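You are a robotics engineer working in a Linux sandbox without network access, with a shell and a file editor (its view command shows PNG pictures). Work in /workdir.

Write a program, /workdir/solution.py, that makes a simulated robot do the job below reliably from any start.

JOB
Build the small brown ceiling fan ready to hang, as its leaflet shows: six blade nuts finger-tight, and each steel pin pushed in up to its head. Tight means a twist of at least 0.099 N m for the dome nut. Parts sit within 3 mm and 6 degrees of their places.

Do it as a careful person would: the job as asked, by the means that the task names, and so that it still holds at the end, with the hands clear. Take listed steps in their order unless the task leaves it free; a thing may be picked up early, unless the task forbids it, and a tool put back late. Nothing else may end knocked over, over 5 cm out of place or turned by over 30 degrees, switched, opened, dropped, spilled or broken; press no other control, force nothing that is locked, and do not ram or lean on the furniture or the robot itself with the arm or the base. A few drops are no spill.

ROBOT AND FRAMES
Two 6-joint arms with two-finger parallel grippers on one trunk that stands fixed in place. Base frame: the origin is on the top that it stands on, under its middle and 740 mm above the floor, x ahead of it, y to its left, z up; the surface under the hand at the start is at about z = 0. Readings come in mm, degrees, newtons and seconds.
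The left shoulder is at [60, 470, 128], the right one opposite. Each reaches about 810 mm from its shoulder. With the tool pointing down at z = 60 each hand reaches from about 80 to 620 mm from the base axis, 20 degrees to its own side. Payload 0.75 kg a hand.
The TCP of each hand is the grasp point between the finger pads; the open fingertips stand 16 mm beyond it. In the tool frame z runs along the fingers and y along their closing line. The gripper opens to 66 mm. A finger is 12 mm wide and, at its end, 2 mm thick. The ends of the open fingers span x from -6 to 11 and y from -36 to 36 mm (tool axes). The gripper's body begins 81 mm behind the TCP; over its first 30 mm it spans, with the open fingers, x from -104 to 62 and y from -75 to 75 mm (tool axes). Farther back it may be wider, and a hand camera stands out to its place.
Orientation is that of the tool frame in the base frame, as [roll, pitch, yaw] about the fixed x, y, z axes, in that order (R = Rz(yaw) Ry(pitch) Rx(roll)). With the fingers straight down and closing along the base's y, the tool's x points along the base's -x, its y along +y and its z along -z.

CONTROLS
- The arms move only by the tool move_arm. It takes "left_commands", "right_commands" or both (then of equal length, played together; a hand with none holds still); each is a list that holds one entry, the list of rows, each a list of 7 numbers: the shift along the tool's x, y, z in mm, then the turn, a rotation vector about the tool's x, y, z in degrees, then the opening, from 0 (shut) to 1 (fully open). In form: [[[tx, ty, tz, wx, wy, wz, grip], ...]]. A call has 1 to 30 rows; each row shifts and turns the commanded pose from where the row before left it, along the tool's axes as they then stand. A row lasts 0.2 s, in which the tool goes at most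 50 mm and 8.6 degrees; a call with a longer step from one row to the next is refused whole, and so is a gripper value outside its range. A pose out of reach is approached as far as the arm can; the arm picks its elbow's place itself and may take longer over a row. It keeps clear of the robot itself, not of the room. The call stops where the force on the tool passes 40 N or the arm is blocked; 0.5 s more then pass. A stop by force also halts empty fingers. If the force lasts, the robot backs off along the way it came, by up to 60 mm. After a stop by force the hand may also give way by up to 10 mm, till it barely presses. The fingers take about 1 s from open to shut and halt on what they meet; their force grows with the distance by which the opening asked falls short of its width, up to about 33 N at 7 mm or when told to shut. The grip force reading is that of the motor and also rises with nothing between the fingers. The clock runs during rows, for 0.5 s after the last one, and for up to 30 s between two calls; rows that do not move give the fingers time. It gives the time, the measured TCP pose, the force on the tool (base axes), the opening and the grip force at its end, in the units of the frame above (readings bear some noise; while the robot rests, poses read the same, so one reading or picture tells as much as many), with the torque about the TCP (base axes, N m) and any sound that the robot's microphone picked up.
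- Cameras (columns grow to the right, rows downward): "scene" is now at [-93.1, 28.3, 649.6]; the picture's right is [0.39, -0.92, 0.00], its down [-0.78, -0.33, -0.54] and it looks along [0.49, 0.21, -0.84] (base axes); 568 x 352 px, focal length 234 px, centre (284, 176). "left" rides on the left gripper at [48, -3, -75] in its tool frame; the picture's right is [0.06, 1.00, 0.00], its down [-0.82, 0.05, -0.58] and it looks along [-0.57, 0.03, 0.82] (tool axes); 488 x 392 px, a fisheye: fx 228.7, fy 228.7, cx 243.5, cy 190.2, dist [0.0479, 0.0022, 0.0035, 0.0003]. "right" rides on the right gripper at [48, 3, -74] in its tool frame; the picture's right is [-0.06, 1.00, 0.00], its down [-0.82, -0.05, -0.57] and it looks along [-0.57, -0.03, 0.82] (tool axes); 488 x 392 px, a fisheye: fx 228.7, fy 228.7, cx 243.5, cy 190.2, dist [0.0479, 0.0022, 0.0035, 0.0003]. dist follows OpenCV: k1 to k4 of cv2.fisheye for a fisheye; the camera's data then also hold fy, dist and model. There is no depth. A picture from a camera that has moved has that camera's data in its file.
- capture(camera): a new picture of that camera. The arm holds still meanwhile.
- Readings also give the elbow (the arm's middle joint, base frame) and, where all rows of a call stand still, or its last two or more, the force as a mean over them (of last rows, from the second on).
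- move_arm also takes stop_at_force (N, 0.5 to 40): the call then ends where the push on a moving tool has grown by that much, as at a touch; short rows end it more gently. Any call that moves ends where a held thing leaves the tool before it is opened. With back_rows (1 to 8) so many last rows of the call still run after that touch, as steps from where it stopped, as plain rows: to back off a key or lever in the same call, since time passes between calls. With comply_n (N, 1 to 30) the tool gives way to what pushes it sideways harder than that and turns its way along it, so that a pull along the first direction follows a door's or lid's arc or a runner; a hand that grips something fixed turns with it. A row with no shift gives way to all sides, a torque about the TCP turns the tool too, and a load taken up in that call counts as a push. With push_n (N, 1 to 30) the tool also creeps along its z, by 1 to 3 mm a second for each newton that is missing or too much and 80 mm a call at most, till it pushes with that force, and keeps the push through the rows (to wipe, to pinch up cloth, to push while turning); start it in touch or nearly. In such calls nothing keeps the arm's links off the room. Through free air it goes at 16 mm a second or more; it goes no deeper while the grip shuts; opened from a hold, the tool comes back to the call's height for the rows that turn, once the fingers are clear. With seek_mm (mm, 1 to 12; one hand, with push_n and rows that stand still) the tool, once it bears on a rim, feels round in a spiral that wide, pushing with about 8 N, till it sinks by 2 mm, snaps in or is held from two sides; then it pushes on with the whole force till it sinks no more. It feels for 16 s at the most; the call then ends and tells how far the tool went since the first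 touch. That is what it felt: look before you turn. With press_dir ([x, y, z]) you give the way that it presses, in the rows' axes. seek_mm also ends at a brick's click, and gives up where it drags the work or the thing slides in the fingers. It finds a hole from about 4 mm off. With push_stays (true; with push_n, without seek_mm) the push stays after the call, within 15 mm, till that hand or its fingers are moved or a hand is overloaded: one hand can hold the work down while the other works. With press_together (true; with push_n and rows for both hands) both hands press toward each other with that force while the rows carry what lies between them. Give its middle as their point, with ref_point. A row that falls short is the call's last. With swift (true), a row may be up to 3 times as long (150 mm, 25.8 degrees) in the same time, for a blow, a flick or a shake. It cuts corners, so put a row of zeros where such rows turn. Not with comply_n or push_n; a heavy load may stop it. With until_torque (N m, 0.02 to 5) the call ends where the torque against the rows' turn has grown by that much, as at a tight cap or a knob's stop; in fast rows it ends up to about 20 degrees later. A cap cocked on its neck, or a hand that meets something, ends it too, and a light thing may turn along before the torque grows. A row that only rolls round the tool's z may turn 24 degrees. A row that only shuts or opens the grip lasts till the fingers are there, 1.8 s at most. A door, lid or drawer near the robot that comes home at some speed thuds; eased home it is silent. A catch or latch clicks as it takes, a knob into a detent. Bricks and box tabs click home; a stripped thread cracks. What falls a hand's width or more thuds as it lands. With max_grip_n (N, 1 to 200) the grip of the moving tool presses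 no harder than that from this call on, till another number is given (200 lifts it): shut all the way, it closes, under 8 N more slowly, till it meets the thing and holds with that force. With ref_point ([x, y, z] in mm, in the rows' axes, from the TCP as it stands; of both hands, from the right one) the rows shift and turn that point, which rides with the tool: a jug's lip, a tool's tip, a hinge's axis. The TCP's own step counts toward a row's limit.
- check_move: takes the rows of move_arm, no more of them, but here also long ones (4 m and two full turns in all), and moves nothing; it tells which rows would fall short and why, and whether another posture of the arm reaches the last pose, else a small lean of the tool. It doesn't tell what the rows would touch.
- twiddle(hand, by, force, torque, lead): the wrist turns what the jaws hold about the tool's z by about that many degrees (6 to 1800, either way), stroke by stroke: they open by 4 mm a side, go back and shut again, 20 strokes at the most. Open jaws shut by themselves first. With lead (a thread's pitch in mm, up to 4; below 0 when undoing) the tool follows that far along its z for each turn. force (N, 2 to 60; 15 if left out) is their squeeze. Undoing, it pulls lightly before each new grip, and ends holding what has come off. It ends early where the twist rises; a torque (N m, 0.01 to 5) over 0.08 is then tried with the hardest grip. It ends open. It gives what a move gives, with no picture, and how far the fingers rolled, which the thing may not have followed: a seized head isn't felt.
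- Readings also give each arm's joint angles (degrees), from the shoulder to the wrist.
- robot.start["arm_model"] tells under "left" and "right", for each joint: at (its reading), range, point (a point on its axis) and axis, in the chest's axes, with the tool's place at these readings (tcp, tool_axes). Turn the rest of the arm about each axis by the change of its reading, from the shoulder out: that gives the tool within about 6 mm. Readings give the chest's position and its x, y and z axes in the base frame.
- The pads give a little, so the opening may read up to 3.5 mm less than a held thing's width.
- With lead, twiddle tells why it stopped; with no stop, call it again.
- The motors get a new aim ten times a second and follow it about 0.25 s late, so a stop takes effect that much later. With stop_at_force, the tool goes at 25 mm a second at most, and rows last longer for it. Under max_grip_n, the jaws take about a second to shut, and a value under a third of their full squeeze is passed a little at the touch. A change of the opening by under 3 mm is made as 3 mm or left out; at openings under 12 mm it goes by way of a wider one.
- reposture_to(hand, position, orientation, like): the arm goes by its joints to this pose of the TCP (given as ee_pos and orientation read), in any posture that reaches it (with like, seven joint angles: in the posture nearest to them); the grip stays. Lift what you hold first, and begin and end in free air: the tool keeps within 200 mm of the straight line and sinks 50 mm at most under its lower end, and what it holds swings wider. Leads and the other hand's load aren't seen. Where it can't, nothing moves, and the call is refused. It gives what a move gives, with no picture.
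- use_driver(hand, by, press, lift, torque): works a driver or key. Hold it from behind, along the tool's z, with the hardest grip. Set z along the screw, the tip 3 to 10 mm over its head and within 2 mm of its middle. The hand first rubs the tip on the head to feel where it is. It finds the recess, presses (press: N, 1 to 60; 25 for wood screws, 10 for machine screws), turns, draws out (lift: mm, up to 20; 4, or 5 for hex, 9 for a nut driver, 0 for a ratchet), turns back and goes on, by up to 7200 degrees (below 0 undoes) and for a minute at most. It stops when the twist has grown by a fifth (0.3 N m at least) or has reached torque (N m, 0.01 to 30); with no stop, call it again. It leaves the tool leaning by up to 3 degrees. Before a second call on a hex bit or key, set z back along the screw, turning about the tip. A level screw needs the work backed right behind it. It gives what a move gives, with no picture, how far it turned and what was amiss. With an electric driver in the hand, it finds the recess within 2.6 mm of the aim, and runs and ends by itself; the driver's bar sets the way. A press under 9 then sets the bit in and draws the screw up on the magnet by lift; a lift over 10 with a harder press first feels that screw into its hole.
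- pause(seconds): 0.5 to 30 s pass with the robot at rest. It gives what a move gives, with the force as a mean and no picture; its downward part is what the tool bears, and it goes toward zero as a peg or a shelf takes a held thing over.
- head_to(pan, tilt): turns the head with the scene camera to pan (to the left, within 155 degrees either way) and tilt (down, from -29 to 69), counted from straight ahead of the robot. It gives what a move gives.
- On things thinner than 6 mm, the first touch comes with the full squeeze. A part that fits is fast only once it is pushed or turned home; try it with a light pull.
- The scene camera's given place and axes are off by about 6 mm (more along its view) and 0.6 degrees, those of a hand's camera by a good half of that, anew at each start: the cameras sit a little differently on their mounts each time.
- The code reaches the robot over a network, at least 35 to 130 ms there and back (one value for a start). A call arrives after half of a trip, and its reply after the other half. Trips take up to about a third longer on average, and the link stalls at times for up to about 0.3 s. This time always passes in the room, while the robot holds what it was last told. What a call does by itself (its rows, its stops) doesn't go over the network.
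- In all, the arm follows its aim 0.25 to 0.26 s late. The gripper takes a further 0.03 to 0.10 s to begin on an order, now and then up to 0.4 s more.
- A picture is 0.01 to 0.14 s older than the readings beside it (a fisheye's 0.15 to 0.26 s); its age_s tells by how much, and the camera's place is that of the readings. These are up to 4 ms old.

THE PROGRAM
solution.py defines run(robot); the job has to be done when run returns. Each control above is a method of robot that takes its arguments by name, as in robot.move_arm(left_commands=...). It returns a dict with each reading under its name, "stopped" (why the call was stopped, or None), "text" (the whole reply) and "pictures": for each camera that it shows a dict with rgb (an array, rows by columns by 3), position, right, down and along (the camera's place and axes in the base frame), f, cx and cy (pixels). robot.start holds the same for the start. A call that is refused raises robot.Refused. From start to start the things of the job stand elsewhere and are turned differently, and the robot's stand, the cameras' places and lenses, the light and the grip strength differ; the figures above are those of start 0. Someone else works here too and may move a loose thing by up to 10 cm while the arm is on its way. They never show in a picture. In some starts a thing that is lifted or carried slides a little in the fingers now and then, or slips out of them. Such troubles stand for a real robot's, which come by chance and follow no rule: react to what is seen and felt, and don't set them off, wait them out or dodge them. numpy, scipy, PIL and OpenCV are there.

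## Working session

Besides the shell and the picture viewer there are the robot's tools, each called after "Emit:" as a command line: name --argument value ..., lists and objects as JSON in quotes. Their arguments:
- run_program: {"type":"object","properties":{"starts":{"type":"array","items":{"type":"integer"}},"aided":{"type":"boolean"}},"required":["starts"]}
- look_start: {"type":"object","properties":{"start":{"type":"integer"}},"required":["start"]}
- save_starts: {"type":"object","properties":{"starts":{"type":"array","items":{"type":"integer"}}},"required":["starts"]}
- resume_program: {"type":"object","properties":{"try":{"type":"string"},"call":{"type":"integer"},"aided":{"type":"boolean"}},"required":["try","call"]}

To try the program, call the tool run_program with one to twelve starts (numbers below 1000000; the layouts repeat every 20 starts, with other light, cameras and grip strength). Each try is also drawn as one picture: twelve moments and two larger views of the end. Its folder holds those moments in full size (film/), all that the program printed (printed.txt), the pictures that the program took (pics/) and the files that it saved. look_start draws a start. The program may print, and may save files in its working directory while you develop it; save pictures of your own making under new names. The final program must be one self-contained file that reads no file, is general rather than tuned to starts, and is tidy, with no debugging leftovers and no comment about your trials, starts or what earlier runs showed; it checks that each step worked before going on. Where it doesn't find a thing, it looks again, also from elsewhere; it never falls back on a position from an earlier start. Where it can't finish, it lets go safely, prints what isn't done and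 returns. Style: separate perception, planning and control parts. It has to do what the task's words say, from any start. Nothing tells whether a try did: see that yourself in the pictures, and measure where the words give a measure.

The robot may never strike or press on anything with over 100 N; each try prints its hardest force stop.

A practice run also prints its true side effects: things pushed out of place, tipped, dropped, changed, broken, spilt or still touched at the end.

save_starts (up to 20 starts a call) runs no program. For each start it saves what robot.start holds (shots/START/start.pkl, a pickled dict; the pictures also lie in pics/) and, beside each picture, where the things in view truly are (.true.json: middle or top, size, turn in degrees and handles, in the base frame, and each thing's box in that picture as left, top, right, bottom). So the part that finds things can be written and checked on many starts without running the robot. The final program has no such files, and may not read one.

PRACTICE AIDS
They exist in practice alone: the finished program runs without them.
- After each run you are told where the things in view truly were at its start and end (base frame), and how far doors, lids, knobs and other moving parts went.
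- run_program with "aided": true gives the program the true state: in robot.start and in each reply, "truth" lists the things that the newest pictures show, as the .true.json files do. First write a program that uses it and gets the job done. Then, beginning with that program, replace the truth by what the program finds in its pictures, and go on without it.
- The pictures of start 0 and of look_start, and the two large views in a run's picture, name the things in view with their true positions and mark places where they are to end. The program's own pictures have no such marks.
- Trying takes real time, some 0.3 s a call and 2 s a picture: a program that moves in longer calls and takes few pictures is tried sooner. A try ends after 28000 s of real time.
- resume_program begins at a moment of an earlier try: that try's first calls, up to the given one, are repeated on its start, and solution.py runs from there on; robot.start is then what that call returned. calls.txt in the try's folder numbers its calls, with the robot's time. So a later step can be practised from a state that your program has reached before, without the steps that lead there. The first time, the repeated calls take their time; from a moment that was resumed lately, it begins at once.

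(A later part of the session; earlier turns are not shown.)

```bash
cd /workdir && cat src/e_scene.py && sed -n 1,180p src/b_parts.py
```

```text
# ======================================================================================
# Perception: finding the parts on the table
# ======================================================================================

TABLE_AREA = (90.0, 620.0, -420.0, 540.0)
LEAST_MERIT = {PIN: 1.25, NUT: 1.15, SHACKLE: 0.7}


class Thing:
    """A part and where it is. It is loose until it is fitted to the fan, and firm once it has no play there.

    It is confirmed while its place is fresh from several close views.
    """

    def __init__(self, kind, T, confirmed=False):
        self.kind, self.T, self.confirmed, self.fitted, self.firm = kind, T, confirmed, False, False
        self.play = np.zeros((6, 6))

    @property
    def middle(self):
        return apply(self.T, self.kind.middle)


def on_table(T, place, yaw, height=0.6, tilt=0.4):
    """A guess for a resting part, with the doubt about its place and its heading."""
    return T, spread([place, place, height, tilt, tilt, yaw], pose(T[:3, 3]), T)


def level(T):
    """The nearest pose that stands upright on the table."""
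    return shift(T[0, 3], T[1, 3]) @ turn(z=heading(T[:3, 0]))


def blockers_of(things):
    return np.vstack([np.zeros((0, 3, 3))] + [apply(t.T, t.kind.mesh.triangles) for t in things])


def lumps_of(things):
    return [(lump, t.T) for t in things for lump in t.kind.lumps]


def around(point, reach):
    return (max(point[0] - reach, TABLE_AREA[0]), min(point[0] + reach, TABLE_AREA[1]),
            max(point[1] - reach, TABLE_AREA[2]), min(point[1] + reach, TABLE_AREA[3]))


class TableMap:
    """Several views laid flat on levels over the table, without the lumps that are known already."""

    def __init__(self, views, lumps, area, step, border):
        self.views, self.step, self.border = views, step, int(border / step) + 2
        self.xs, self.ys = (np.arange(low - self.border * step, high + self.border * step, step)
                            for low, high in (area[:2], area[2:]))
        self.layers, self.masks = {}, [view.free.copy() for view in views]
        for view, mask in zip(views, self.masks):
            for lump, T in lumps:
                points = apply(T, lump.skin)
                ahead = points[unit(points - view.eye) @ view.T[:3, 2] > 0.2]
                if len(ahead) > 2:
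                    blank(mask, view.project(ahead), 3)

    def layer(self, paint, z):
        """How much each place on that level looks like the paint, and how well it is seen."""
        if (paint, z) not in self.layers:
            points = np.dstack(np.broadcast_arrays(self.xs[:, None], self.ys, z))
            total = seen = 0
            for view, mask in zip(self.views, self.masks):
                k = view.pixels(view.project(points))
                weight = mask.ravel()[k] * 400.0 / np.linalg.norm(points - view.eye, axis=2)
                total, seen = total + weight * view.paint(paint).ravel()[k], seen + weight
            self.layers[paint, z] = np.float32([total, seen]) / np.float32(seen + 0.1)
        return self.layers[paint, z]

    def mean(self, paint, points):
        total, b = 0, self.border
        for x, y, z in points:
            i, j = round(x / self.step), round(y / self.step)
            layer = self.layer(paint, 2 * self.step * round(z / self.step / 2))
            total = total + layer[:, b + i:len(self.xs) - b + i, b + j:len(self.ys) - b + j]
        return total[0] / np.maximum(total[1], 0.6 * len(points))

    def peaks(self, kind, rest, period, count):
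        """The poses at which a part's paint fills its inside and stops at its border."""
        skin = apply(rest, kind.skin)
        directions = drum((1, 0), sides=12)
        halo = skin[(skin @ directions.T).argmax(0)] + max(6.0, 2 * self.step) * directions
        halo[:, 2] = apply(rest, kind.core)[:, 2].mean()
        oblong = np.ptp(skin[:, :2], axis=0).max() > 1.7 * np.ptp(skin[:, :2], axis=0).min()
        yaws = np.arange(0, period, 6 if kind.radius > 60 else 15) if oblong else [0]
        scores = []
        for yaw in yaws:
            sides = np.array([self.mean(kind.paint, side) for side in apply(turn(z=yaw), halo).reshape(4, 3, 3)])
            inside = self.mean(kind.paint, apply(turn(z=yaw) @ rest, kind.core))
            scores.append(inside - 0.5 * sides.mean(0) - 0.5 * sides.max(0))
        scores = np.array(scores)
        best = blurred(scores.max(0), 0.7)
        size = 2 * int(0.4 * np.ptp(skin[:, :2], axis=0).min() / self.step) + 3
        tops = np.argwhere((best >= cv2.dilate(best, np.ones((size, size)))) & (best > 0.05))
        tops = sorted(tops, key=lambda ij: -best[tuple(ij)])[:count]
        return [(best[i, j], shift(self.xs[i + self.border], self.ys[j + self.border])
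                 @ turn(z=yaws[scores[:, i, j].argmax()]) @ rest, oblong) for i, j in tops]


def best_views(views, kind, T, blockers, count):
    """The views that show most of a part, from near enough to tell it from other things."""
    views = [view for view in views if distance(view.T, T) < (330 + 6.5 * kind.radius) * kind.clarity]
    sizes = [len(o) * o.spacing for o in (Outline(view, kind.mesh, T, blockers, 80) for view in views)]
    return [views[k] for k in np.argsort(sizes)[::-1][:count] if sizes[k] > 12]


def turned(T, yaw, about=None):
    """T turned about an upright line through a point, or through its origin."""
    about = T[:3, 3] if about is None else about
    return pose(about) @ turn(z=yaw) @ pose(-about) @ T


def headings(kind, T, period, oblong, place):
    """Guesses that cover the headings which a part found at about T may have."""
    if not period:
        return [on_table(T, place, 0.1)]
    yaws = np.arange(0, period, 180 if oblong else 15)
    return [on_table(turned(T, yaw, apply(T, kind.middle)), place, 6) for yaw in yaws]


def overlaps(kind, T, things):
    core = apply(T, kind.core)
    return any(((apply(inv(t.T), core) @ lump.planes[:, :3].T + lump.planes[:, 3]).max(1) < 1).mean() > 0.3
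               for t in things for lump in t.kind.lumps)


def rated(result, kind, fill):
    """Give a fit its merit. A part that shows poorly has to show at some length."""
    result.merit = result.support + (result.contrast + fill) / 2 - (1 - kind.clarity) * ramp(result.count, 400, 100)
    return result


def detect(kind, views, known, count, area=TABLE_AREA, fixtures=(), fallen=False):
    """Up to count parts of a kind that rest within an area; each comes with its fit and its holder.

    A part that has fallen may lie on its side, or askew on another thing.
    """
    step = 4.0 if kind.radius > 40 else 2.0
    table = TableMap(views, lumps_of(known) + list(fixtures), area, step, np.abs(kind.skin).max() + 25)
    blockers, found, candidates = blockers_of(known), [], int((2 * count + 3) / kind.clarity ** 2) + 10 * fallen
    for rest, period, holder in RESTS[kind] + FALLS.get(kind, []) * fallen:
        for fill, T, oblong in table.peaks(kind, rest, period, candidates):
            chosen = best_views(views, kind, T, blockers, 3)
            if chosen:
                result = fit(kind.mesh, headings(kind, T, period, oblong, step + 1.5), chosen, blockers)
                base = level(result.T @ inv(rest))
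                result.T, result.holder = base @ rest, [(lump, base) for lump in holder]
                found.append((rated(result, kind, fill), fill, chosen))
    for result, fill, chosen in sorted(found, key=lambda f: -f[0].merit)[:3 * fallen]:
        askew = fit(kind.mesh, [on_table(moved(result.T, 2 * EZ), 4, 6, 4, 8)], chosen, blockers, keep=3)
        if askew.score > result.score + 0.1 and apply(askew.T, kind.skin)[:, 2].min() > -2:
            askew.holder = []
            found.append((rated(askew, kind, fill - 0.1), fill, chosen))
    taken, results, least = list(known), [], LEAST_MERIT.get(kind, 0.95) * (0.85 if fallen else 1)
    for result, _, _ in sorted(found, key=lambda f: -f[0].merit):
        if len(results) < count and result.merit > least and not overlaps(kind, result.T, taken):
            taken.append(Thing(kind, result.T))
            results.append(result)
    return results


def drilled(T, holes, views, yaws):
    """T turned by that one of the yaws which lays its y along some cross holes: pairs of height and barrel radius."""
    disc = np.vstack([drum((1.2, 0), sides=4), drum((2.6, 0), sides=8)])

    def plainness(yaw):
        total = 0.0
        for (height, barrel), side, view in itertools.product(holes, (-1, 1), views):
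            X = T @ turn(z=yaw)
            mouth = apply(X, np.c_[disc[:, 0], side * np.sqrt(barrel ** 2 - disc[:, 0] ** 2), height + disc[:, 1]])
            sight = view.eye - mouth.mean(0)
            if angle_between(sight, side * X[:3, 1]) < 68 and view.shows(mouth).all():
                colours = lookup(view.colour(), view.project(mouth + np.outer((0, -7, 7), X[:3, 2])[:, None]))
                contrast = np.linalg.norm((colours[1:] - colours[0]) * (3, 1.5, 1), axis=2).min(0)
                total += np.minimum(contrast, 0.8).mean() / np.linalg.norm(sight)
        return total
    return T @ turn(z=max(yaws, key=plainness))


def find_backdrop(view):
    """Lumps for the leaflet and the other pale boards that stand behind the parts, leaning back."""
    xs, lumps = np.arange(330, 900, 4), []
    for y in np.arange(TABLE_AREA[2], 440, 30):
        points = brick(xs, y + np.arange(0, 31, 10), [0]).reshape(len(xs), -1, 3)
        pale = lookup(np.maximum(view.paint(STEEL), view.paint(CREAM)), view.project(points))
        onward = cv2.blur(pale, (1, 25), anchor=(0, 0))
        hits = ((pale > 0.6) & (onward > 0.7)).any(1)
        if hits.any():
            x = xs[hits.argmax()] - 3
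            corners = [(x + dx, y + dy, z) for dx, z in ((0, 0), (200, 0), (115, 310), (200, 310)) for dy in (0, 30)]
            lumps.append((Lump(np.array(corners, float), 100), np.eye(4)))
    return lumps


# ======================================================================================
# The parts of the kit and the shape of the hand
# ======================================================================================

BROWN, STEEL, BRASS, BLACK, CREAM, SHADE = range(6)

DECK, STUD_TOP, STUD_RADIUS, STUD_SIDE = 72.0, 88.5, 68.48, 22.25
COLLAR, SPINDLE_TOP = 110.0, 138.0
PLATE, ROD_LENGTH, PIN_LENGTH = 6.4, 190.0, 38.0
ROD_HOLES, SHACKLE_HOLES = (15.0, 177.0), (15.0, 50.0)
SPINDLE_BORES, ROD_BORES = [(COLLAR + ROD_HOLES[0], 7.5)], list(zip(ROD_HOLES, (14, 10)))
FINGERTIP, FULL_OPENING = 16.0, 66.0


def drum(*levels, sides=16):
    """Corners of a convex turned lump, from (radius, height) pairs."""
    a = np.arange(sides) * 2 * np.pi / sides
    return np.vstack([np.c_[r * np.cos(a), r * np.sin(a), z + 0 * a] for r, z in levels])


def brick(xs, ys, zs):
    return np.array([(x, y, z) for x in xs for y in ys for z in zs], float)


def mirrored(points):
    return np.array([(x, side * y, z) for x, y, z in points for side in (-1, 1)], float)


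def cross_hole(height, barrel, paint=SHADE):
    return sum((hole(3.2, paint, barrel).at(shift(z=height) @ turn(x=a)) for a in (90, -90)), Mesh())


class Kind:
    """A kind of part: its looks, the convex lumps that it fills, its symmetry about z and how clearly it shows."""

    def __init__(self, name, paint, mesh, lumps, core, period=0, clarity=1.0):
        self.name, self.paint, self.mesh, self.period, self.clarity = name, paint, mesh, period, clarity
        self.lumps = [Lump(points) for points in lumps]
        self.core = np.array(core, float)
        self.skin = np.vstack([lump.skin for lump in self.lumps])
        self.middle = (self.skin.min(0) + self.skin.max(0)) / 2
        self.radius = np.linalg.norm(self.skin - self.middle, axis=1).max()


def stud_pairs():
    """Seats of the blades in the motor's frame."""
    return [turn(z=a) @ shift(STUD_RADIUS, 0, DECK) for a in (180, 300, 60)]


def make_motor():
    mesh = lathe([(0, 30), (66, 30), (70, 58), (88, 64), (88, DECK), (50, DECK), (50, 86), (30, 95), (12, 98),
                  (12, COLLAR), (0, COLLAR)], BROWN, 48).keep(lambda p: p[:, 2] > 62)
    mesh += lathe([(0, COLLAR), (7.5, COLLAR), (7.5, SPINDLE_TOP - 1.7), (5.8, SPINDLE_TOP), (0, SPINDLE_TOP)],
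                  STEEL, 24) + cross_hole(COLLAR + ROD_HOLES[0], 7.5)
    lumps = [drum((74.5, 0), (74.5, 62), sides=32), drum((88.3, 62), (88.3, DECK), sides=32),
             drum((50, DECK), (50, 86), (30, 95), (12, 98)), drum((12, 98), (12, COLLAR)),
             drum((7.5, COLLAR), (7.5, SPINDLE_TOP))]
    height = STUD_TOP - DECK
    stud = lathe([(0, 0), (3.75, 0), (3.75, height - 1), (2.75, height), (0, height)], STEEL, 12)
    for seat in stud_pairs():
        for y in (-STUD_SIDE, STUD_SIDE):
            mesh += stud.at(seat @ shift(y=y))
            lumps.append(apply(seat @ shift(y=y), drum((3.75, 0), (3.75, height), sides=8)))
    return Kind("motor", BROWN, mesh, lumps, drum((80, DECK), (55, 74), (25, 90), sides=9), 120)


def make_blade():
    plate = brick((-11.8, 14), (-33, 33), (0, PLATE))
    neck = mirrored([(12, 10.5, 0), (12, 10.5, 5), (25.5, 10.5, 16.5), (59, 10.5, 16.5), (104, 10.5, 6.6),
                     (104, 10.5, 0)])
    rim = [(60, 30), (70, 36), (209, 40), (225, 34), (232, 12)]
    vane = mirrored([(x, y, z) for x, y in rim for z in (0, 1)] + [(62, 10, 5.5), (228, 10, 5.5)])
    mesh = hull(plate, BROWN) + hull(neck, BROWN) + hull(vane, BROWN)
    for side in (-1, 1):
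        mesh += hole(4.1, SHADE).at(shift(0, side * STUD_SIDE, PLATE))
        mesh += mark([(x, 6 * side + y, 5.5) for x, y in ((125, -1.35), (212, -1.35), (212, 1.35), (125, 1.35))],
                     EZ, BRASS)
    core = mirrored([(0, 12, 4), (0, 29, 4), (25, 4, 9), (45, 4, 9)] + [(x, 26, 2) for x in range(75, 226, 30)])
    return Kind("blade", BROWN, mesh, [plate, neck, vane], core, 360)


def make_nut():
    dome = [(6.25 * np.cos(a), 8.75 + 6.25 * np.sin(a)) for a in np.linspace(0, np.pi / 2, 7)]
    mesh = lathe([(0, 0), (7.5, 0), (7.5, 8.7), (0, 8.7)], BRASS, 6) + lathe([(0, 8.7)] + dome, BRASS, 16)
    return Kind("nut", BRASS, mesh, [drum((7.5, 0), (7.5, 8.7), (3.5, 15), sides=8)],
                drum((3, 5), (2, 10), sides=3), 60)


def make_rod():
    mesh = lathe([(0, 0), (14, 0), (14, 36), (10, 36), (10, ROD_LENGTH - 1.5), (8.5, ROD_LENGTH), (0, ROD_LENGTH)],
                 BROWN) + cross_hole(ROD_HOLES[0], 14) + cross_hole(ROD_HOLES[1], 10, STEEL)
    return Kind("rod", BROWN, mesh, [drum((14, 0), (14, 36)), drum((10, 36), (10, ROD_LENGTH))],
                [(0, 0, z) for z in range(10, 190, 17)], 180)


def make_pin():
    """The pin's origin is under its head, and z runs to its point."""
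    mesh = lathe([(0, -9.5), (5.4, -9.5), (6.25, -8.65), (6.25, 0), (3, 0), (3, 34.7), (0.8, PIN_LENGTH),
                  (0, PIN_LENGTH)], STEEL, 16)
    lumps = [drum((6.25, -9.5), (6.25, 0), sides=8), drum((3, 0), (3, PIN_LENGTH), sides=6)]
    return Kind("pin", STEEL, mesh, lumps, [(0, 0, z) for z in (-7, -5, -3, 5, 13, 21, 29)])


def make_bell():
    mesh = lathe([(42, 0), (45, 0), (33, 43), (17, 52), (17, 66), (11, 66), (11, 49), (31, 41), (42, 0)], BROWN)
    return Kind("bell canopy", BROWN, mesh, [drum((45, 0), (33, 43), (17, 52)), drum((17, 52), (17, 66))],
                drum((36, 14), (29, 40), (15, 58), sides=6))


def make_ring():
    mesh = lathe([(11, 0), (18, 0), (18, 12), (11, 12), (11, 0)], CREAM).plain()
    face = mark(drum((18.05, 0), sides=32), EZ, CREAM) + mark(drum((11.03, 0), sides=32)[::-1], EZ, CREAM)
    mesh += face.at(shift(z=12)) + face.at(turn(x=180))
    return Kind("trim ring", CREAM, mesh, [drum((18, 0), (18, 12))], drum((14.5, 10), sides=8))


def make_cup():
    mesh = lathe([(11, 0), (17, 0), (17, 12), (44, 38.6), (44, 54), (41, 54), (41, 39), (14.6, 13.6), (11, 13.6),
                  (11, 0)], BROWN)
    return Kind("cup canopy", BROWN, mesh, [drum((17, 0), (17, 12)), drum((17, 12), (44, 38.6), (44, 54))],
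                drum((38, 48), (24, 26), sides=8))


def make_shackle():
    mesh = lathe([(0, 0), (14, 0), (14, 29.5), (0, 29.5)], STEEL) + cross_hole(SHACKLE_HOLES[0], 14)
    for side in (-1, 1):
        mesh += box((-12, 12), (10.5 * side, 14 * side), (29, 61), STEEL)
        slope = hull(mirrored([(side * x, 14, z) for x, z in ((0, 29), (14, 29), (14, 42), (0, 31))]), STEEL)
        mesh += slope.keep(lambda p: abs(p[:, 0]) > 1)
        for y in (-14, 10.5):
            mesh += hole(3.2, SHADE).at(shift(0, side * y, SHACKLE_HOLES[1]) @ turn(x=90 * side))
    lumps = [drum((14, 0), (14, 29)), brick((-14, 14), (-14, 14), (29, 42)), brick((-12, 12), (-14, 14), (42, 61))]
    return Kind("shackle", STEEL, mesh, lumps, drum((7, 34), (9, 46), (11, 58), sides=4), 180, 0.7)


def make_reel():
    half = [(4.3, 9.5), (13, 9.5), (15, 8.2), (15, 6), (11, 2.2)]
    profile = [(r, -z) for r, z in half] + half[::-1] + [(4.3, -9.5)]
    return Kind("reel", BLACK, lathe(profile, BLACK, 24), [drum((15, -9.5), (15, 9.5))],
                drum((8, -4), (8, 4), sides=4))


MOTOR, BLADE, NUT, ROD, PIN = make_motor(), make_blade(), make_nut(), make_rod(), make_pin()
BELL, RING, CUP, SHACKLE, REEL = make_bell(), make_ring(), make_cup(), make_shackle(), make_reel()

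KIT = {BLADE: 3, ROD: 1, BELL: 1, CUP: 1, RING: 1, REEL: 1, PIN: 3, NUT: 6, SHACKLE: 1}

# The ways in which each part may rest: its pose over the table, the turn that repeats it, and the lumps of its holder
RESTS = {kind: [(np.eye(4), kind.period, [])] for kind in (MOTOR, BLADE, BELL, CUP, RING, SHACKLE, NUT)}
RESTS[ROD] = [(shift(z=10), 180, [Lump(brick((-23, 23), (-23, 23), (0, 10))), Lump(drum((7, 10), (7, 38)))])]
RESTS[PIN] = [(shift(z=14.3) @ turn(x=90), 360,
               [Lump(brick((-22, 22), (-40, 11), (0, 8))), Lump(brick((-6.5, 6.5), (-31, -6), (8, 14.5)))])]
RESTS[REEL] = [(shift(z=23) @ turn(x=90), 180, [Lump(brick((-19, 19), (-16, 16), (0, 13)))])]

# The further ways in which a part may lie after a fall
FALLS = {kind: [(shift(z=z) @ turn(*angles), period, []) for z, angles, period in ways] for kind, ways in {
    ROD: [(0, (0, 0), 180), (14.9, (91.5, 0), 360)], PIN: [(6.22, (95.35, 0), 360)],
    REEL: [(9.5, (0, 0), 0), (15, (90, 0), 180)], SHACKLE: [(14, (90, 0), 360), (14, (0, 90), 360)],
    NUT: [(6.5, (90, 0), 360)], RING: [(18, (90, 0), 180)], CUP: [(13.9, (55, 0), 360)]}.items()}


def bare_rests(kind):
    """The poses in which a part rests without a holder, the best for taking it up first."""
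    return [T for T, _, holder in RESTS[kind] + FALLS.get(kind, []) if not holder]


# A finger's sections along the tool's z: z, x from and to, y from and to (beyond half the opening)
FINGER = np.array([(16, -1, 9.8, 0, 2), (0, -6.6, 12.5, 1.4, 9), (-38, -20, 20, 5, 27), (-53, -26, 29, 6.5, 35),
                   (-62, -24, 26, 2, 40), (-79, -20, 20, 0, 42)], float)
FINGER_EDGES = np.array([(9.6, -0.15, 15.8), (-0.8, -0.15, 16), (-26, 6.7, -54.9), (18.3, 6.1, -38.2),
                         (21, 28.9, -45.2)])
HAND_BODY = [brick((-18, 18), (-76, 76), (-103, -79)), brick((18, 62), (-23, 23), (-100, -78)),
             brick((-106, -18), (-23, 23), (-138, -98)), drum((38, -103), (38, -200), sides=10)]


def finger_corners(width, side):
    return np.array([(x, side * (y + width / 2), z) for z, x0, x1, y0, y1 in FINGER
                     for x, y in ((x0, y0), (x1, y0), (x1, y1), (x0, y1))]).reshape(-1, 4, 3)
```

```bash
cd /workdir && grep -v "^detect" runs/031_start42/log.txt | sed -n '/> insert_pin/,$p' | cut -c1-150 | grep -v "see_fan\|@" | head -150
```

```text
   #115 see_held s0.77 n73 c0.24  moved(tool axes) [-0.24  0.03  0.11  0.04 -0.28  0.21]
   #115 see_held+far s0.77 n72 c0.22  moved(tool axes) [-0.29  0.08  0.23  0.15 -0.58  0.35]
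   #115 see_host s0.89 n114 c0.27  moved(tool axes) [-0.43  0.88 -0.31  1.14  0.74  0.28]
   settle 1 calls -> 0.56
   #119 see_rocking s0.75 n426 c0.78  moved(tool axes) [-0.5   0.35 -0.24  0.11  0.04  0.01]
   rocking [-0.07 -0.43 -0.    0.02  0.08 -0.08]
     truth down rod [335.0, 150.0, 205.0] yaw -91.0 tilt 0
< advance 35.72
   #121 see_rocking s0.77 n418 c0.77  moved(tool axes) [ 2.05 -0.24 -1.91 -0.04 -0.   -0.01]
   rocking [-0.21 -0.64  0.32  0.03  0.06 -0.05]
     truth down rod [335.0, 150.0, 205.0] yaw -97.0 tilt 0
< advance 51.23
   #125 see_held s0.71 n76 c0.22  moved(tool axes) [ 0.17 -0.04  0.06  0.18 -2.19  0.26]
   #125 see_held+far s0.73 n78 c0.19  moved(tool axes) [ 0.92 -0.02 -0.96  0.21 -5.36  1.05]
   #125 see_host s0.94 n113 c0.40  moved(tool axes) [-2.97 12.92 -1.33  6.83  2.51  7.99]
   settle 1 calls -> 0.58
   #129 see_rocking s0.73 n415 c0.79  moved(tool axes) [-0.23  0.45 -0.22 -0.07  0.09 -0.1 ]
   rocking [ 0.04 -0.06 -0.14  0.12 -0.    0.09]
     truth down rod [335.0, 150.0, 205.0] yaw -98.0 tilt 0
< advance 32.41
   #131 see_rocking s0.83 n413 c0.76  moved(tool axes) [ 2.44  0.08 -1.78  0.01  0.    0.06]
   rocking [ 0.07 -0.04 -0.05  0.11 -0.03  0.04]
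     truth down rod [335.0, 149.0, 205.0] yaw -99.0 tilt 0
   #135 see_rocking s0.81 n411 c0.81  moved(tool axes) [ 2.54  0.42 -1.55  0.07 -0.09 -0.02]
   rocking [ 0.34 -0.08 -0.24  0.03  0.07  0.1 ]
     truth down rod [336.0, 150.0, 205.0] yaw -102.0 tilt 0
   #139 see_rocking s0.81 n410 c0.80  moved(tool axes) [ 2.5   0.6  -1.78  0.16  0.01  0.05]
   rocking [ 0.46  0.02 -0.15  0.09  0.11 -0.03]
     truth down rod [336.0, 150.0, 205.0] yaw -105.0 tilt 0
   #143 see_rocking s0.81 n406 c0.79  moved(tool axes) [ 2.39  0.49 -1.64  0.23  0.16  0.14]
   rocking [ 0.2  -0.14 -0.29  0.21  0.11 -0.18]
     truth down rod [336.0, 149.0, 205.0] yaw -106.0 tilt 0
   #147 see_rocking s0.79 n407 c0.81  moved(tool axes) [ 2.32  0.62 -1.78  0.23  0.13  0.18]
   rocking [ 0.34 -0.12 -0.13  0.17  0.09 -0.21]
     truth down rod [336.0, 149.0, 205.0] yaw -107.0 tilt 0
   #151 see_rocking s0.79 n407 c0.80  moved(tool axes) [ 2.03  0.69 -1.93  0.2   0.08  0.2 ]
   rocking [ 0.49 -0.27  0.17  0.13  0.05 -0.19]
     truth down rod [336.0, 149.0, 205.0] yaw -111.0 tilt 0
< advance 51.55
   #158 see_held s0.77 n76 c0.36  moved(tool axes) [ 2.16  0.06 -0.01 -0.13 -5.2  -0.04]
   #158 see_held+far s0.80 n82 c0.36  moved(tool axes) [  4.04   0.04  -2.81   0.13 -10.67   0.47]
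   #158 see_host s0.87 n105 c0.68  moved(tool axes) [-0.55  3.48  0.25  2.53  0.5   2.33]
   #160 see_held s0.76 n82 c0.37  moved(tool axes) [-0.02  0.04  0.18 -0.01  0.77  0.07]
   #160 see_held+far s0.79 n82 c0.38  moved(tool axes) [-0.12  0.09  0.36  0.08  1.13  0.13]
   #160 see_host s0.79 n116 c0.61  moved(tool axes) [ 0.   -0.05  0.03  1.02  0.48  0.27]
   settle 2 calls -> 0.67
   #165 see_rocking s0.79 n380 c0.83  moved(tool axes) [-0.74  1.   -0.26 -0.04 -0.    0.12]
   rocking [ 0.13 -0.53  0.17 -0.02 -0.09 -0.09]
     truth down rod [336.0, 149.0, 205.0] yaw -113.0 tilt 0
< advance 38.93
   #167 see_rocking s0.80 n380 c0.81  moved(tool axes) [ 3.04  0.03 -1.37 -0.12 -0.08 -0.  ]
   rocking [ 0.15 -0.21  0.24 -0.08 -0.2  -0.02]
     truth down rod [335.0, 149.0, 205.0] yaw -119.0 tilt 0
< advance 50.36
   #171 see_held s0.81 n82 c0.36  moved(tool axes) [-0.08  0.02  0.1  -0.08 -0.06 -0.23]
   #171 see_host s0.83 n117 c0.62  moved(tool axes) [-1.63  6.79 -1.19  3.48  1.9   5.66]
   settle 1 calls -> 0.65
   #175 see_rocking s0.79 n381 c0.79  moved(tool axes) [ 0.22  0.72 -0.42 -0.13 -0.09  0.18]
   rocking [-0.58  0.16  0.22 -0.11 -0.19 -0.09]
     truth down rod [335.0, 149.0, 205.0] yaw -120.0 tilt 0
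< advance 40.64
   #177 see_rocking s0.79 n385 c0.79  moved(tool axes) [ 2.73  0.06 -1.34  0.07 -0.12 -0.01]
   rocking [-0.52  0.2   0.47 -0.23 -0.13 -0.07]
     truth down rod [335.0, 149.0, 205.0] yaw -121.0 tilt 0
< advance 49.39
   #181 see_held s0.84 n84 c0.39  moved(tool axes) [ 0.17 -0.    0.    0.14  0.17  0.2 ]
   #181 see_host s0.80 n114 c0.63  moved(tool axes) [-1.6   6.82 -1.27  3.55  2.05  5.8 ]
   settle 2 calls -> 0.64
   #186 see_rocking s0.79 n383 c0.80  moved(tool axes) [ 0.32  0.98 -0.43 -0.11 -0.18  0.06]
   rocking [-0.11  0.33  0.19 -0.18 -0.13  0.04]
     truth down rod [335.0, 149.0, 205.0] yaw -122.0 tilt 0
< advance 39.27
   #188 see_rocking s0.80 n384 c0.82  moved(tool axes) [ 2.68  0.21 -1.35 -0.1  -0.01 -0.13]
   rocking [ 0.22  0.32  0.23 -0.14 -0.17  0.19]
     truth down rod [335.0, 149.0, 205.0] yaw -136.0 tilt 0
< advance 50.14
   #192 see_held s0.82 n86 c0.41  moved(tool axes) [ 0.35  0.03 -0.17  0.02 -2.05 -0.19]
   #192 see_host s0.77 n113 c0.63  moved(tool axes) [-0.2   0.53 -0.18  1.42  0.58  1.03]
   settle 2 calls -> 0.34
   #197 see_rocking s0.79 n371 c0.81  moved(tool axes) [ 0.31  1.15 -0.29 -0.09 -0.17  0.05]
   rocking [-0.08  0.52  0.28 -0.16 -0.11  0.03]
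     truth down rod [335.0, 149.0, 205.0] yaw -137.0 tilt 0
< advance 40.19
   #199 see_rocking s0.77 n368 c0.80  moved(tool axes) [ 2.58  0.1  -0.86 -0.06 -0.14 -0.01]
   rocking [-0.01  0.24  0.22 -0.29 -0.16  0.1 ]
     truth down rod [335.0, 149.0, 205.0] yaw -138.0 tilt 0
< advance 51.78
trouble: the pin does not go in
   #206 see_held s0.82 n82 c0.40  moved(tool axes) [ 0.11  0.01 -0.08  0.1  -0.45  0.02]
trouble: the pin has slid in the fingers
   #213 see_held s0.66 n86 c0.73  moved(tool axes) [-0.06  0.09  0.23 -0.09  0.43 -0.4 ]
   #213 see_held+far s0.73 n86 c0.72  moved(tool axes) [ 0.    0.1   0.17  0.01  0.42 -1.13]
< advance 0.78
   #220 see_loose s0.56 n100 c0.50  moved(tool axes) [-3.16 -0.    0.76 -0.31  0.08 -1.02]
   #222 see_loose s0.59 n106 c0.52  moved(tool axes) [ 0.31  0.54 -0.21  0.81  0.06  1.76]
   settle 1 calls -> 0.51
   #229 see_held s0.42 n77 c0.57  moved(tool axes) [ 1.41 -0.22 -1.46  0.14 -0.07 -0.01]
   #229 see_held+far s0.49 n77 c0.57  moved(tool axes) [ 3.47 -0.49 -5.27  0.12  0.19 -0.8 ]
     hold [-1.25  0.   -0.89  0.   -0.09  0.  ]
     truth steel pin [180.0, 98.0, 48.0] yaw -116.0 tilt 85
   #233 see_held s0.75 n76 c0.31  moved(tool axes) [ 1.14  0.01 -0.8   0.14 -0.25  0.6 ]
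   #233 see_held+far s0.75 n75 c0.31  moved(tool axes) [ 1.84 -0.03 -2.17  0.13 -0.13  0.7 ]
   #233 see_host s0.82 n115 c0.65  moved(tool axes) [-0.36  2.19  0.17  2.01  0.31  1.85]
   settle 0 calls -> 0.58
   #236 see_rocking s0.79 n407 c0.80  moved(tool axes) [ 0.04  0.88 -0.46 -0.09 -0.05  0.07]
   rocking [-0.26  0.05  0.14 -0.05 -0.11  0.  ]
     truth down rod [335.0, 149.0, 205.0] yaw -139.0 tilt 0
< advance 39.31
   #238 see_rocking s0.79 n400 c0.81  moved(tool axes) [ 2.9   0.02 -1.55 -0.12 -0.   -0.07]
   rocking [-0.2   0.33  0.02 -0.02 -0.18  0.12]
     truth down rod [335.0, 149.0, 205.0] yaw -140.0 tilt 0
< advance 51.49
   #242 see_held s0.77 n78 c0.31  moved(tool axes) [ 0.21 -0.06 -0.3   0.16 -0.57  0.4 ]
   #242 see_held+far s0.80 n80 c0.31  moved(tool axes) [ 0.62 -0.13 -1.07  0.02 -0.89  0.77]
   #242 see_host s0.83 n112 c0.64  moved(tool axes) [-0.28  0.2   0.53  1.33  0.3   0.57]
   settle 1 calls -> 0.48
   #246 see_rocking s0.78 n404 c0.78  moved(tool axes) [ 0.    1.17 -0.47 -0.13 -0.08  0.1 ]
   rocking [-0.03 -0.16 -0.   -0.08 -0.17 -0.  ]
     truth down rod [335.0, 149.0, 205.0] yaw -140.0 tilt 0
< advance 39.19
   #248 see_rocking s0.78 n397 c0.80  moved(tool axes) [ 2.72 -0.04 -1.57 -0.05 -0.09 -0.  ]
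   rocking [-0.06 -0.02  0.11 -0.15 -0.22  0.05]
     truth down rod [335.0, 149.0, 205.0] yaw -141.0 tilt 0
< advance 51.49
   #252 see_held s0.81 n81 c0.37  moved(tool axes) [ 0.14 -0.1  -0.04  0.07 -1.17  0.28]
   #252 see_host s0.80 n111 c0.69  moved(tool axes) [-0.44  1.56  0.18  1.84  0.64  1.46]
   settle 1 calls -> 0.28
   #256 see_rocking s0.75 n398 c0.79  moved(tool axes) [ 0.01  1.02 -0.65 -0.1  -0.06  0.22]
   rocking [-0.35  0.03  0.28 -0.09 -0.19 -0.13]
     truth down rod [335.0, 149.0, 205.0] yaw -141.0 tilt 0
< advance 39.18
   #258 see_rocking s0.78 n395 c0.80  moved(tool axes) [ 2.72  0.03 -1.52 -0.09 -0.15 -0.11]
   rocking [-0.22  0.14  0.48 -0.19 -0.22  0.04]
     truth down rod [335.0, 149.0, 205.0] yaw -142.0 tilt 0
< advance 51.39
   #262 see_held s0.79 n80 c0.38  moved(tool axes) [ 0.24 -0.02 -0.3  -0.06 -0.71  0.03]
   #262 see_held+far s0.80 n79 c0.39  moved(tool axes) [ 0.52 -0.04 -0.88 -0.13 -0.42  0.06]
   #262 see_host s0.81 n113 c0.71  moved(tool axes) [-0.55  2.66  0.08  2.13  0.59  2.38]
   settle 1 calls -> 0.47
   #266 see_rocking s0.77 n400 c0.76  moved(tool axes) [ 0.21  0.87 -0.5  -0.16 -0.02  0.09]
   rocking [-0.33  0.22  0.17 -0.01 -0.18  0.  ]
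     truth down rod [335.0, 149.0, 205.0] yaw -142.0 tilt 0
< advance 39.41
   #268 see_rocking s0.77 n397 c0.80  moved(tool axes) [ 2.8   0.2  -1.4   0.01 -0.03  0.  ]
   rocking [-0.23  0.35  0.12 -0.04 -0.18  0.  ]
     truth down rod [335.0, 149.0, 205.0] yaw -143.0 tilt 0
< advance 51.51
   #272 see_held s0.83 n82 c0.38  moved(tool axes) [ 0.5  -0.03 -0.34  0.06 -2.74  0.04]
   #272 see_host s0.82 n114 c0.67  moved(tool axes) [-0.34  1.97  0.14  1.91  0.38  1.99]
   settle 1 calls -> 0.44
```

```bash
cd /workdir && cat tools/tr.py tools/dbg.sh; python tools/tr.py 031_start42 rod,pin 112 175 60 | cut -c1-220; ls runs/031_start42/*.jpg
```

```text
import pickle,sys
run,name,a,b=sys.argv[1],sys.argv[2],int(sys.argv[3]),int(sys.argv[4]); low=float(sys.argv[5]) if len(sys.argv)>5 else -99
L=pickle.load(open(f'/workdir/runs/{run}/log.pkl','rb')); last=None
for n in sorted(k for k in L if k!='start'):
    if a<=n<=b:
        d=[(t['name'][-8:],t['centre'],t['yaw'],t['tilt']) for t in L[n][2].get('truth',[]) or [] if any(w in t['name'] for w in name.split(',')) and t['centre'][2]>low]
        if d!=last and d: print(n,L[n][0][:4],' '.join('%s(%d %d %d)y%d t%d'%(x[0],*x[1],x[2],x[3]) for x in d))
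        last=d
#!/bin/bash
# dbg.sh run : repack all dbg tiles of a run to view/a.png (optional first call, count)
python - "$@" <<'P'
import sys,glob,cv2,numpy as np
d=glob.glob('/workdir/runs/%s*'%sys.argv[1])[0]; skip=int(sys.argv[2]) if len(sys.argv)>2 else 0; n=int(sys.argv[3]) if len(sys.argv)>3 else 12
T=[]
for f in sorted(glob.glob(d+'/dbg_*.jpg'),key=lambda f:int(f.split('_')[-1][:-4])):
    M=cv2.imread(f)
    T+=[t for r in range(0,M.shape[0],520) for c in range(0,2000,500) for t in [M[r:r+520,c:c+500]] if t.mean()>2]
print(len(T),'tiles'); T=T[skip:][:n]; M=np.zeros((520*-(-len(T)//4),500*min(4,len(T)),3),np.uint8)
for k,t in enumerate(T): M[k//4*520:k//4*520+520,k%4*500:k%4*500+500]=t
cv2.imwrite('/workdir/view/a.png',M)
P
112 capt down rod(335 150 205)y-91 t0
113 move down rod(335 150 205)y-91 t0 teel pin(348 242 174)y2 t90
114 move down rod(335 150 205)y-91 t0 teel pin(335 199 119)y2 t90
116 move down rod(335 150 205)y-91 t0 teel pin(335 195 123)y1 t90
117 move down rod(335 150 205)y-91 t0 teel pin(335 191 121)y1 t90
118 move down rod(335 150 205)y-91 t0 teel pin(336 188 124)y4 t91
120 move down rod(335 150 205)y-98 t0 teel pin(338 184 123)y16 t94
121 capt down rod(335 150 205)y-97 t0 teel pin(336 180 124)y16 t94
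122 move down rod(335 150 205)y-98 t0 teel pin(337 182 124)y16 t94
123 move down rod(335 150 205)y-98 t0 teel pin(338 199 124)y17 t94
124 move down rod(335 150 205)y-98 t0 teel pin(336 200 120)y13 t93
126 move down rod(335 150 205)y-98 t0 teel pin(337 194 123)y4 t91
127 move down rod(335 150 205)y-98 t0 teel pin(338 189 124)y3 t91
128 move down rod(335 150 205)y-98 t0 teel pin(337 189 124)y3 t91
130 move down rod(335 149 205)y-99 t0 teel pin(337 181 124)y11 t93
132 move down rod(335 150 205)y-99 t0 teel pin(337 181 124)y10 t92
133 move down rod(335 150 205)y-100 t0 teel pin(337 180 123)y29 t96
134 move down rod(335 150 205)y-102 t0 teel pin(338 180 123)y32 t96
135 capt down rod(336 150 205)y-102 t0 teel pin(338 180 123)y32 t96
136 move down rod(335 150 205)y-102 t0 teel pin(337 181 124)y37 t93
137 move down rod(336 150 205)y-103 t0 teel pin(338 180 122)y69 t97
138 move down rod(336 150 205)y-105 t0 teel pin(339 180 123)y68 t97
140 move down rod(335 149 205)y-103 t0 teel pin(337 180 124)y63 t95
141 move down rod(335 150 205)y-104 t0 teel pin(338 180 122)y80 t98
142 move down rod(336 149 205)y-106 t0 teel pin(338 180 123)y78 t97
144 move down rod(335 149 205)y-104 t0 teel pin(337 180 123)y75 t96
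145 move down rod(335 149 205)y-105 t0 teel pin(338 180 124)y76 t96
146 move down rod(336 149 205)y-107 t0 teel pin(339 180 122)y82 t97
148 move down rod(335 149 205)y-107 t0 teel pin(338 180 124)y78 t95
149 move down rod(336 149 205)y-109 t0 teel pin(339 180 122)y90 t98
150 move down rod(336 149 205)y-111 t0 teel pin(340 180 123)y91 t98
152 move down rod(335 149 205)y-111 t1 teel pin(339 180 124)y92 t95
153 move down rod(336 149 205)y-111 t0 teel pin(339 180 122)y96 t99
154 move down rod(335 149 205)y-114 t0 teel pin(340 179 122)y97 t99
155 move down rod(335 149 205)y-115 t0 teel pin(340 179 122)y97 t99
156 move down rod(336 150 205)y-113 t0 teel pin(340 202 122)y97 t99
157 move down rod(336 150 205)y-113 t0 teel pin(336 202 122)y95 t99
159 move down rod(336 150 205)y-113 t0 teel pin(335 198 116)y-93 t89
161 move down rod(336 150 205)y-113 t0 teel pin(335 194 122)y-39 t90
162 move down rod(336 149 205)y-113 t0 teel pin(336 187 122)y-86 t90
163 move down rod(336 149 205)y-113 t0 teel pin(336 187 122)y-128 t90
164 move down rod(336 149 205)y-113 t0 teel pin(336 187 122)y-154 t90
165 capt down rod(336 149 205)y-113 t0 teel pin(336 187 122)y-160 t90
166 move down rod(335 149 205)y-119 t0 teel pin(343 185 120)y-109 t89
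167 capt down rod(335 149 205)y-119 t0 teel pin(343 185 120)y-111 t89
168 move down rod(335 149 205)y-120 t0 teel pin(343 185 120)y-117 t89
169 move down rod(335 149 205)y-120 t0 teel pin(343 197 121)y-118 t89
170 move down rod(335 149 205)y-120 t0 teel pin(336 198 118)y-133 t90
172 move down rod(335 149 205)y-120 t0 teel pin(334 193 122)y-102 t90
173 move down rod(335 149 205)y-120 t0 teel pin(335 187 121)y-61 t90
174 move down rod(335 149 205)y-120 t0 teel pin(335 187 122)y-44 t90
175 capt down rod(335 149 205)y-120 t0 teel pin(335 187 122)y-45 t90
runs/031_start42/dbg_075.jpg
runs/031_start42/dbg_104.jpg
runs/031_start42/dbg_151.jpg
runs/031_start42/dbg_197.jpg
runs/031_start42/dbg_248.jpg
runs/031_start42/dbg_287.jpg
runs/031_start42/dbg_345.jpg
runs/031_start42/dbg_386.jpg
```

```bash
cd /workdir && grep -v "^detect" runs/031_start42/log.txt | sed -n '/> insert_pin/,$p' | cut -c1-190 | head -50; tools/dbg.sh 031_start42 9 8
```

```text
> insert_pin left pin#10 rod(337,147,205)   @112
> align left pin#10 rod(337,147,205)   @112
   #115 see_held s0.77 n73 c0.24  moved(tool axes) [-0.24  0.03  0.11  0.04 -0.28  0.21]
   #115 see_held+far s0.77 n72 c0.22  moved(tool axes) [-0.29  0.08  0.23  0.15 -0.58  0.35]
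   #115 see_fan s0.76 n467 c0.87  moved(tool axes) [ 0.18  0.16 -0.18 -0.    0.02  0.05]
   #115 see_fan+far s0.76 n467 c0.87  moved(tool axes) [ 0.18  0.17 -0.21  0.    0.02  0.06]
   #115 see_host s0.89 n114 c0.27  moved(tool axes) [-0.43  0.88 -0.31  1.14  0.74  0.28]
   settle 1 calls -> 0.56
   #119 see_rocking s0.75 n426 c0.78  moved(tool axes) [-0.5   0.35 -0.24  0.11  0.04  0.01]
   rocking [-0.07 -0.43 -0.    0.02  0.08 -0.08]
     truth down rod [335.0, 150.0, 205.0] yaw -91.0 tilt 0
> advance left  [0. 1. 0.] 31.50  @119
< advance 35.72
   @120  tool [343.66 208.99 133.88] width 11.8 gripF 20.9 F [-3.7, 2.3, -1.4] Tq [-0.03, 0.02, 0.0] bias [-0.05  0.21 -0.4  -0.02  0.19 -0.08]
   #121 see_rocking s0.77 n418 c0.77  moved(tool axes) [ 2.05 -0.24 -1.91 -0.04 -0.   -0.01]
   rocking [-0.21 -0.64  0.32  0.03  0.06 -0.05]
     truth down rod [335.0, 150.0, 205.0] yaw -97.0 tilt 0
> advance left  [0. 1. 0.] 52.00  @122
< advance 51.23
   @123  tool [343.74 224.54 134.3 ] width 11.8 gripF 20.7 F [4.9, -1.6, -1.0] Tq [-0.03, -0.08, 0.08] bias [-0.05  0.21 -0.4  -0.02  0.19 -0.08]
> align left pin#10 rod(337,148,205)   @123
   #125 see_held s0.71 n76 c0.22  moved(tool axes) [ 0.17 -0.04  0.06  0.18 -2.19  0.26]
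   #125 see_held+far s0.73 n78 c0.19  moved(tool axes) [ 0.92 -0.02 -0.96  0.21 -5.36  1.05]
   #125 see_fan s0.75 n464 c0.85  moved(tool axes) [-0.11 -0.08  0.13  0.03  0.05  0.04]
   #125 see_fan+far s0.75 n464 c0.85  moved(tool axes) [-0.11 -0.08  0.14  0.03  0.05  0.05]
   #125 see_host s0.94 n113 c0.40  moved(tool axes) [-2.97 12.92 -1.33  6.83  2.51  7.99]
   settle 1 calls -> 0.58
   #129 see_rocking s0.73 n415 c0.79  moved(tool axes) [-0.23  0.45 -0.22 -0.07  0.09 -0.1 ]
   rocking [ 0.04 -0.06 -0.14  0.12 -0.    0.09]
     truth down rod [335.0, 150.0, 205.0] yaw -98.0 tilt 0
> advance left  [0. 1. 0.] 31.50  @129
< advance 32.41
   @130  tool [343.45 204.95 134.82] width 11.8 gripF 20.7 F [-5.8, 5.4, 0.4] Tq [-0.08, 0.02, -0.06] bias [-0.06  0.1  -0.31 -0.01  0.11  0.04]
   #131 see_rocking s0.83 n413 c0.76  moved(tool axes) [ 2.44  0.08 -1.78  0.01  0.    0.06]
   rocking [ 0.07 -0.04 -0.05  0.11 -0.03  0.04]
     truth down rod [335.0, 149.0, 205.0] yaw -99.0 tilt 0
   #135 see_rocking s0.81 n411 c0.81  moved(tool axes) [ 2.54  0.42 -1.55  0.07 -0.09 -0.02]
   rocking [ 0.34 -0.08 -0.24  0.03  0.07  0.1 ]
     truth down rod [336.0, 150.0, 205.0] yaw -102.0 tilt 0
   #139 see_rocking s0.81 n410 c0.80  moved(tool axes) [ 2.5   0.6  -1.78  0.16  0.01  0.05]
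   rocking [ 0.46  0.02 -0.15  0.09  0.11 -0.03]
     truth down rod [336.0, 150.0, 205.0] yaw -105.0 tilt 0
   #143 see_rocking s0.81 n406 c0.79  moved(tool axes) [ 2.39  0.49 -1.64  0.23  0.16  0.14]
   rocking [ 0.2  -0.14 -0.29  0.21  0.11 -0.18]
     truth down rod [336.0, 149.0, 205.0] yaw -106.0 tilt 0
   #147 see_rocking s0.79 n407 c0.81  moved(tool axes) [ 2.32  0.62 -1.78  0.23  0.13  0.18]
   rocking [ 0.34 -0.12 -0.13  0.17  0.09 -0.21]
     truth down rod [336.0, 149.0, 205.0] yaw -107.0 tilt 0
   #151 see_rocking s0.79 n407 c0.80  moved(tool axes) [ 2.03  0.69 -1.93  0.2   0.08  0.2 ]
   rocking [ 0.49 -0.27  0.17  0.13  0.05 -0.19]
82 tiles
```

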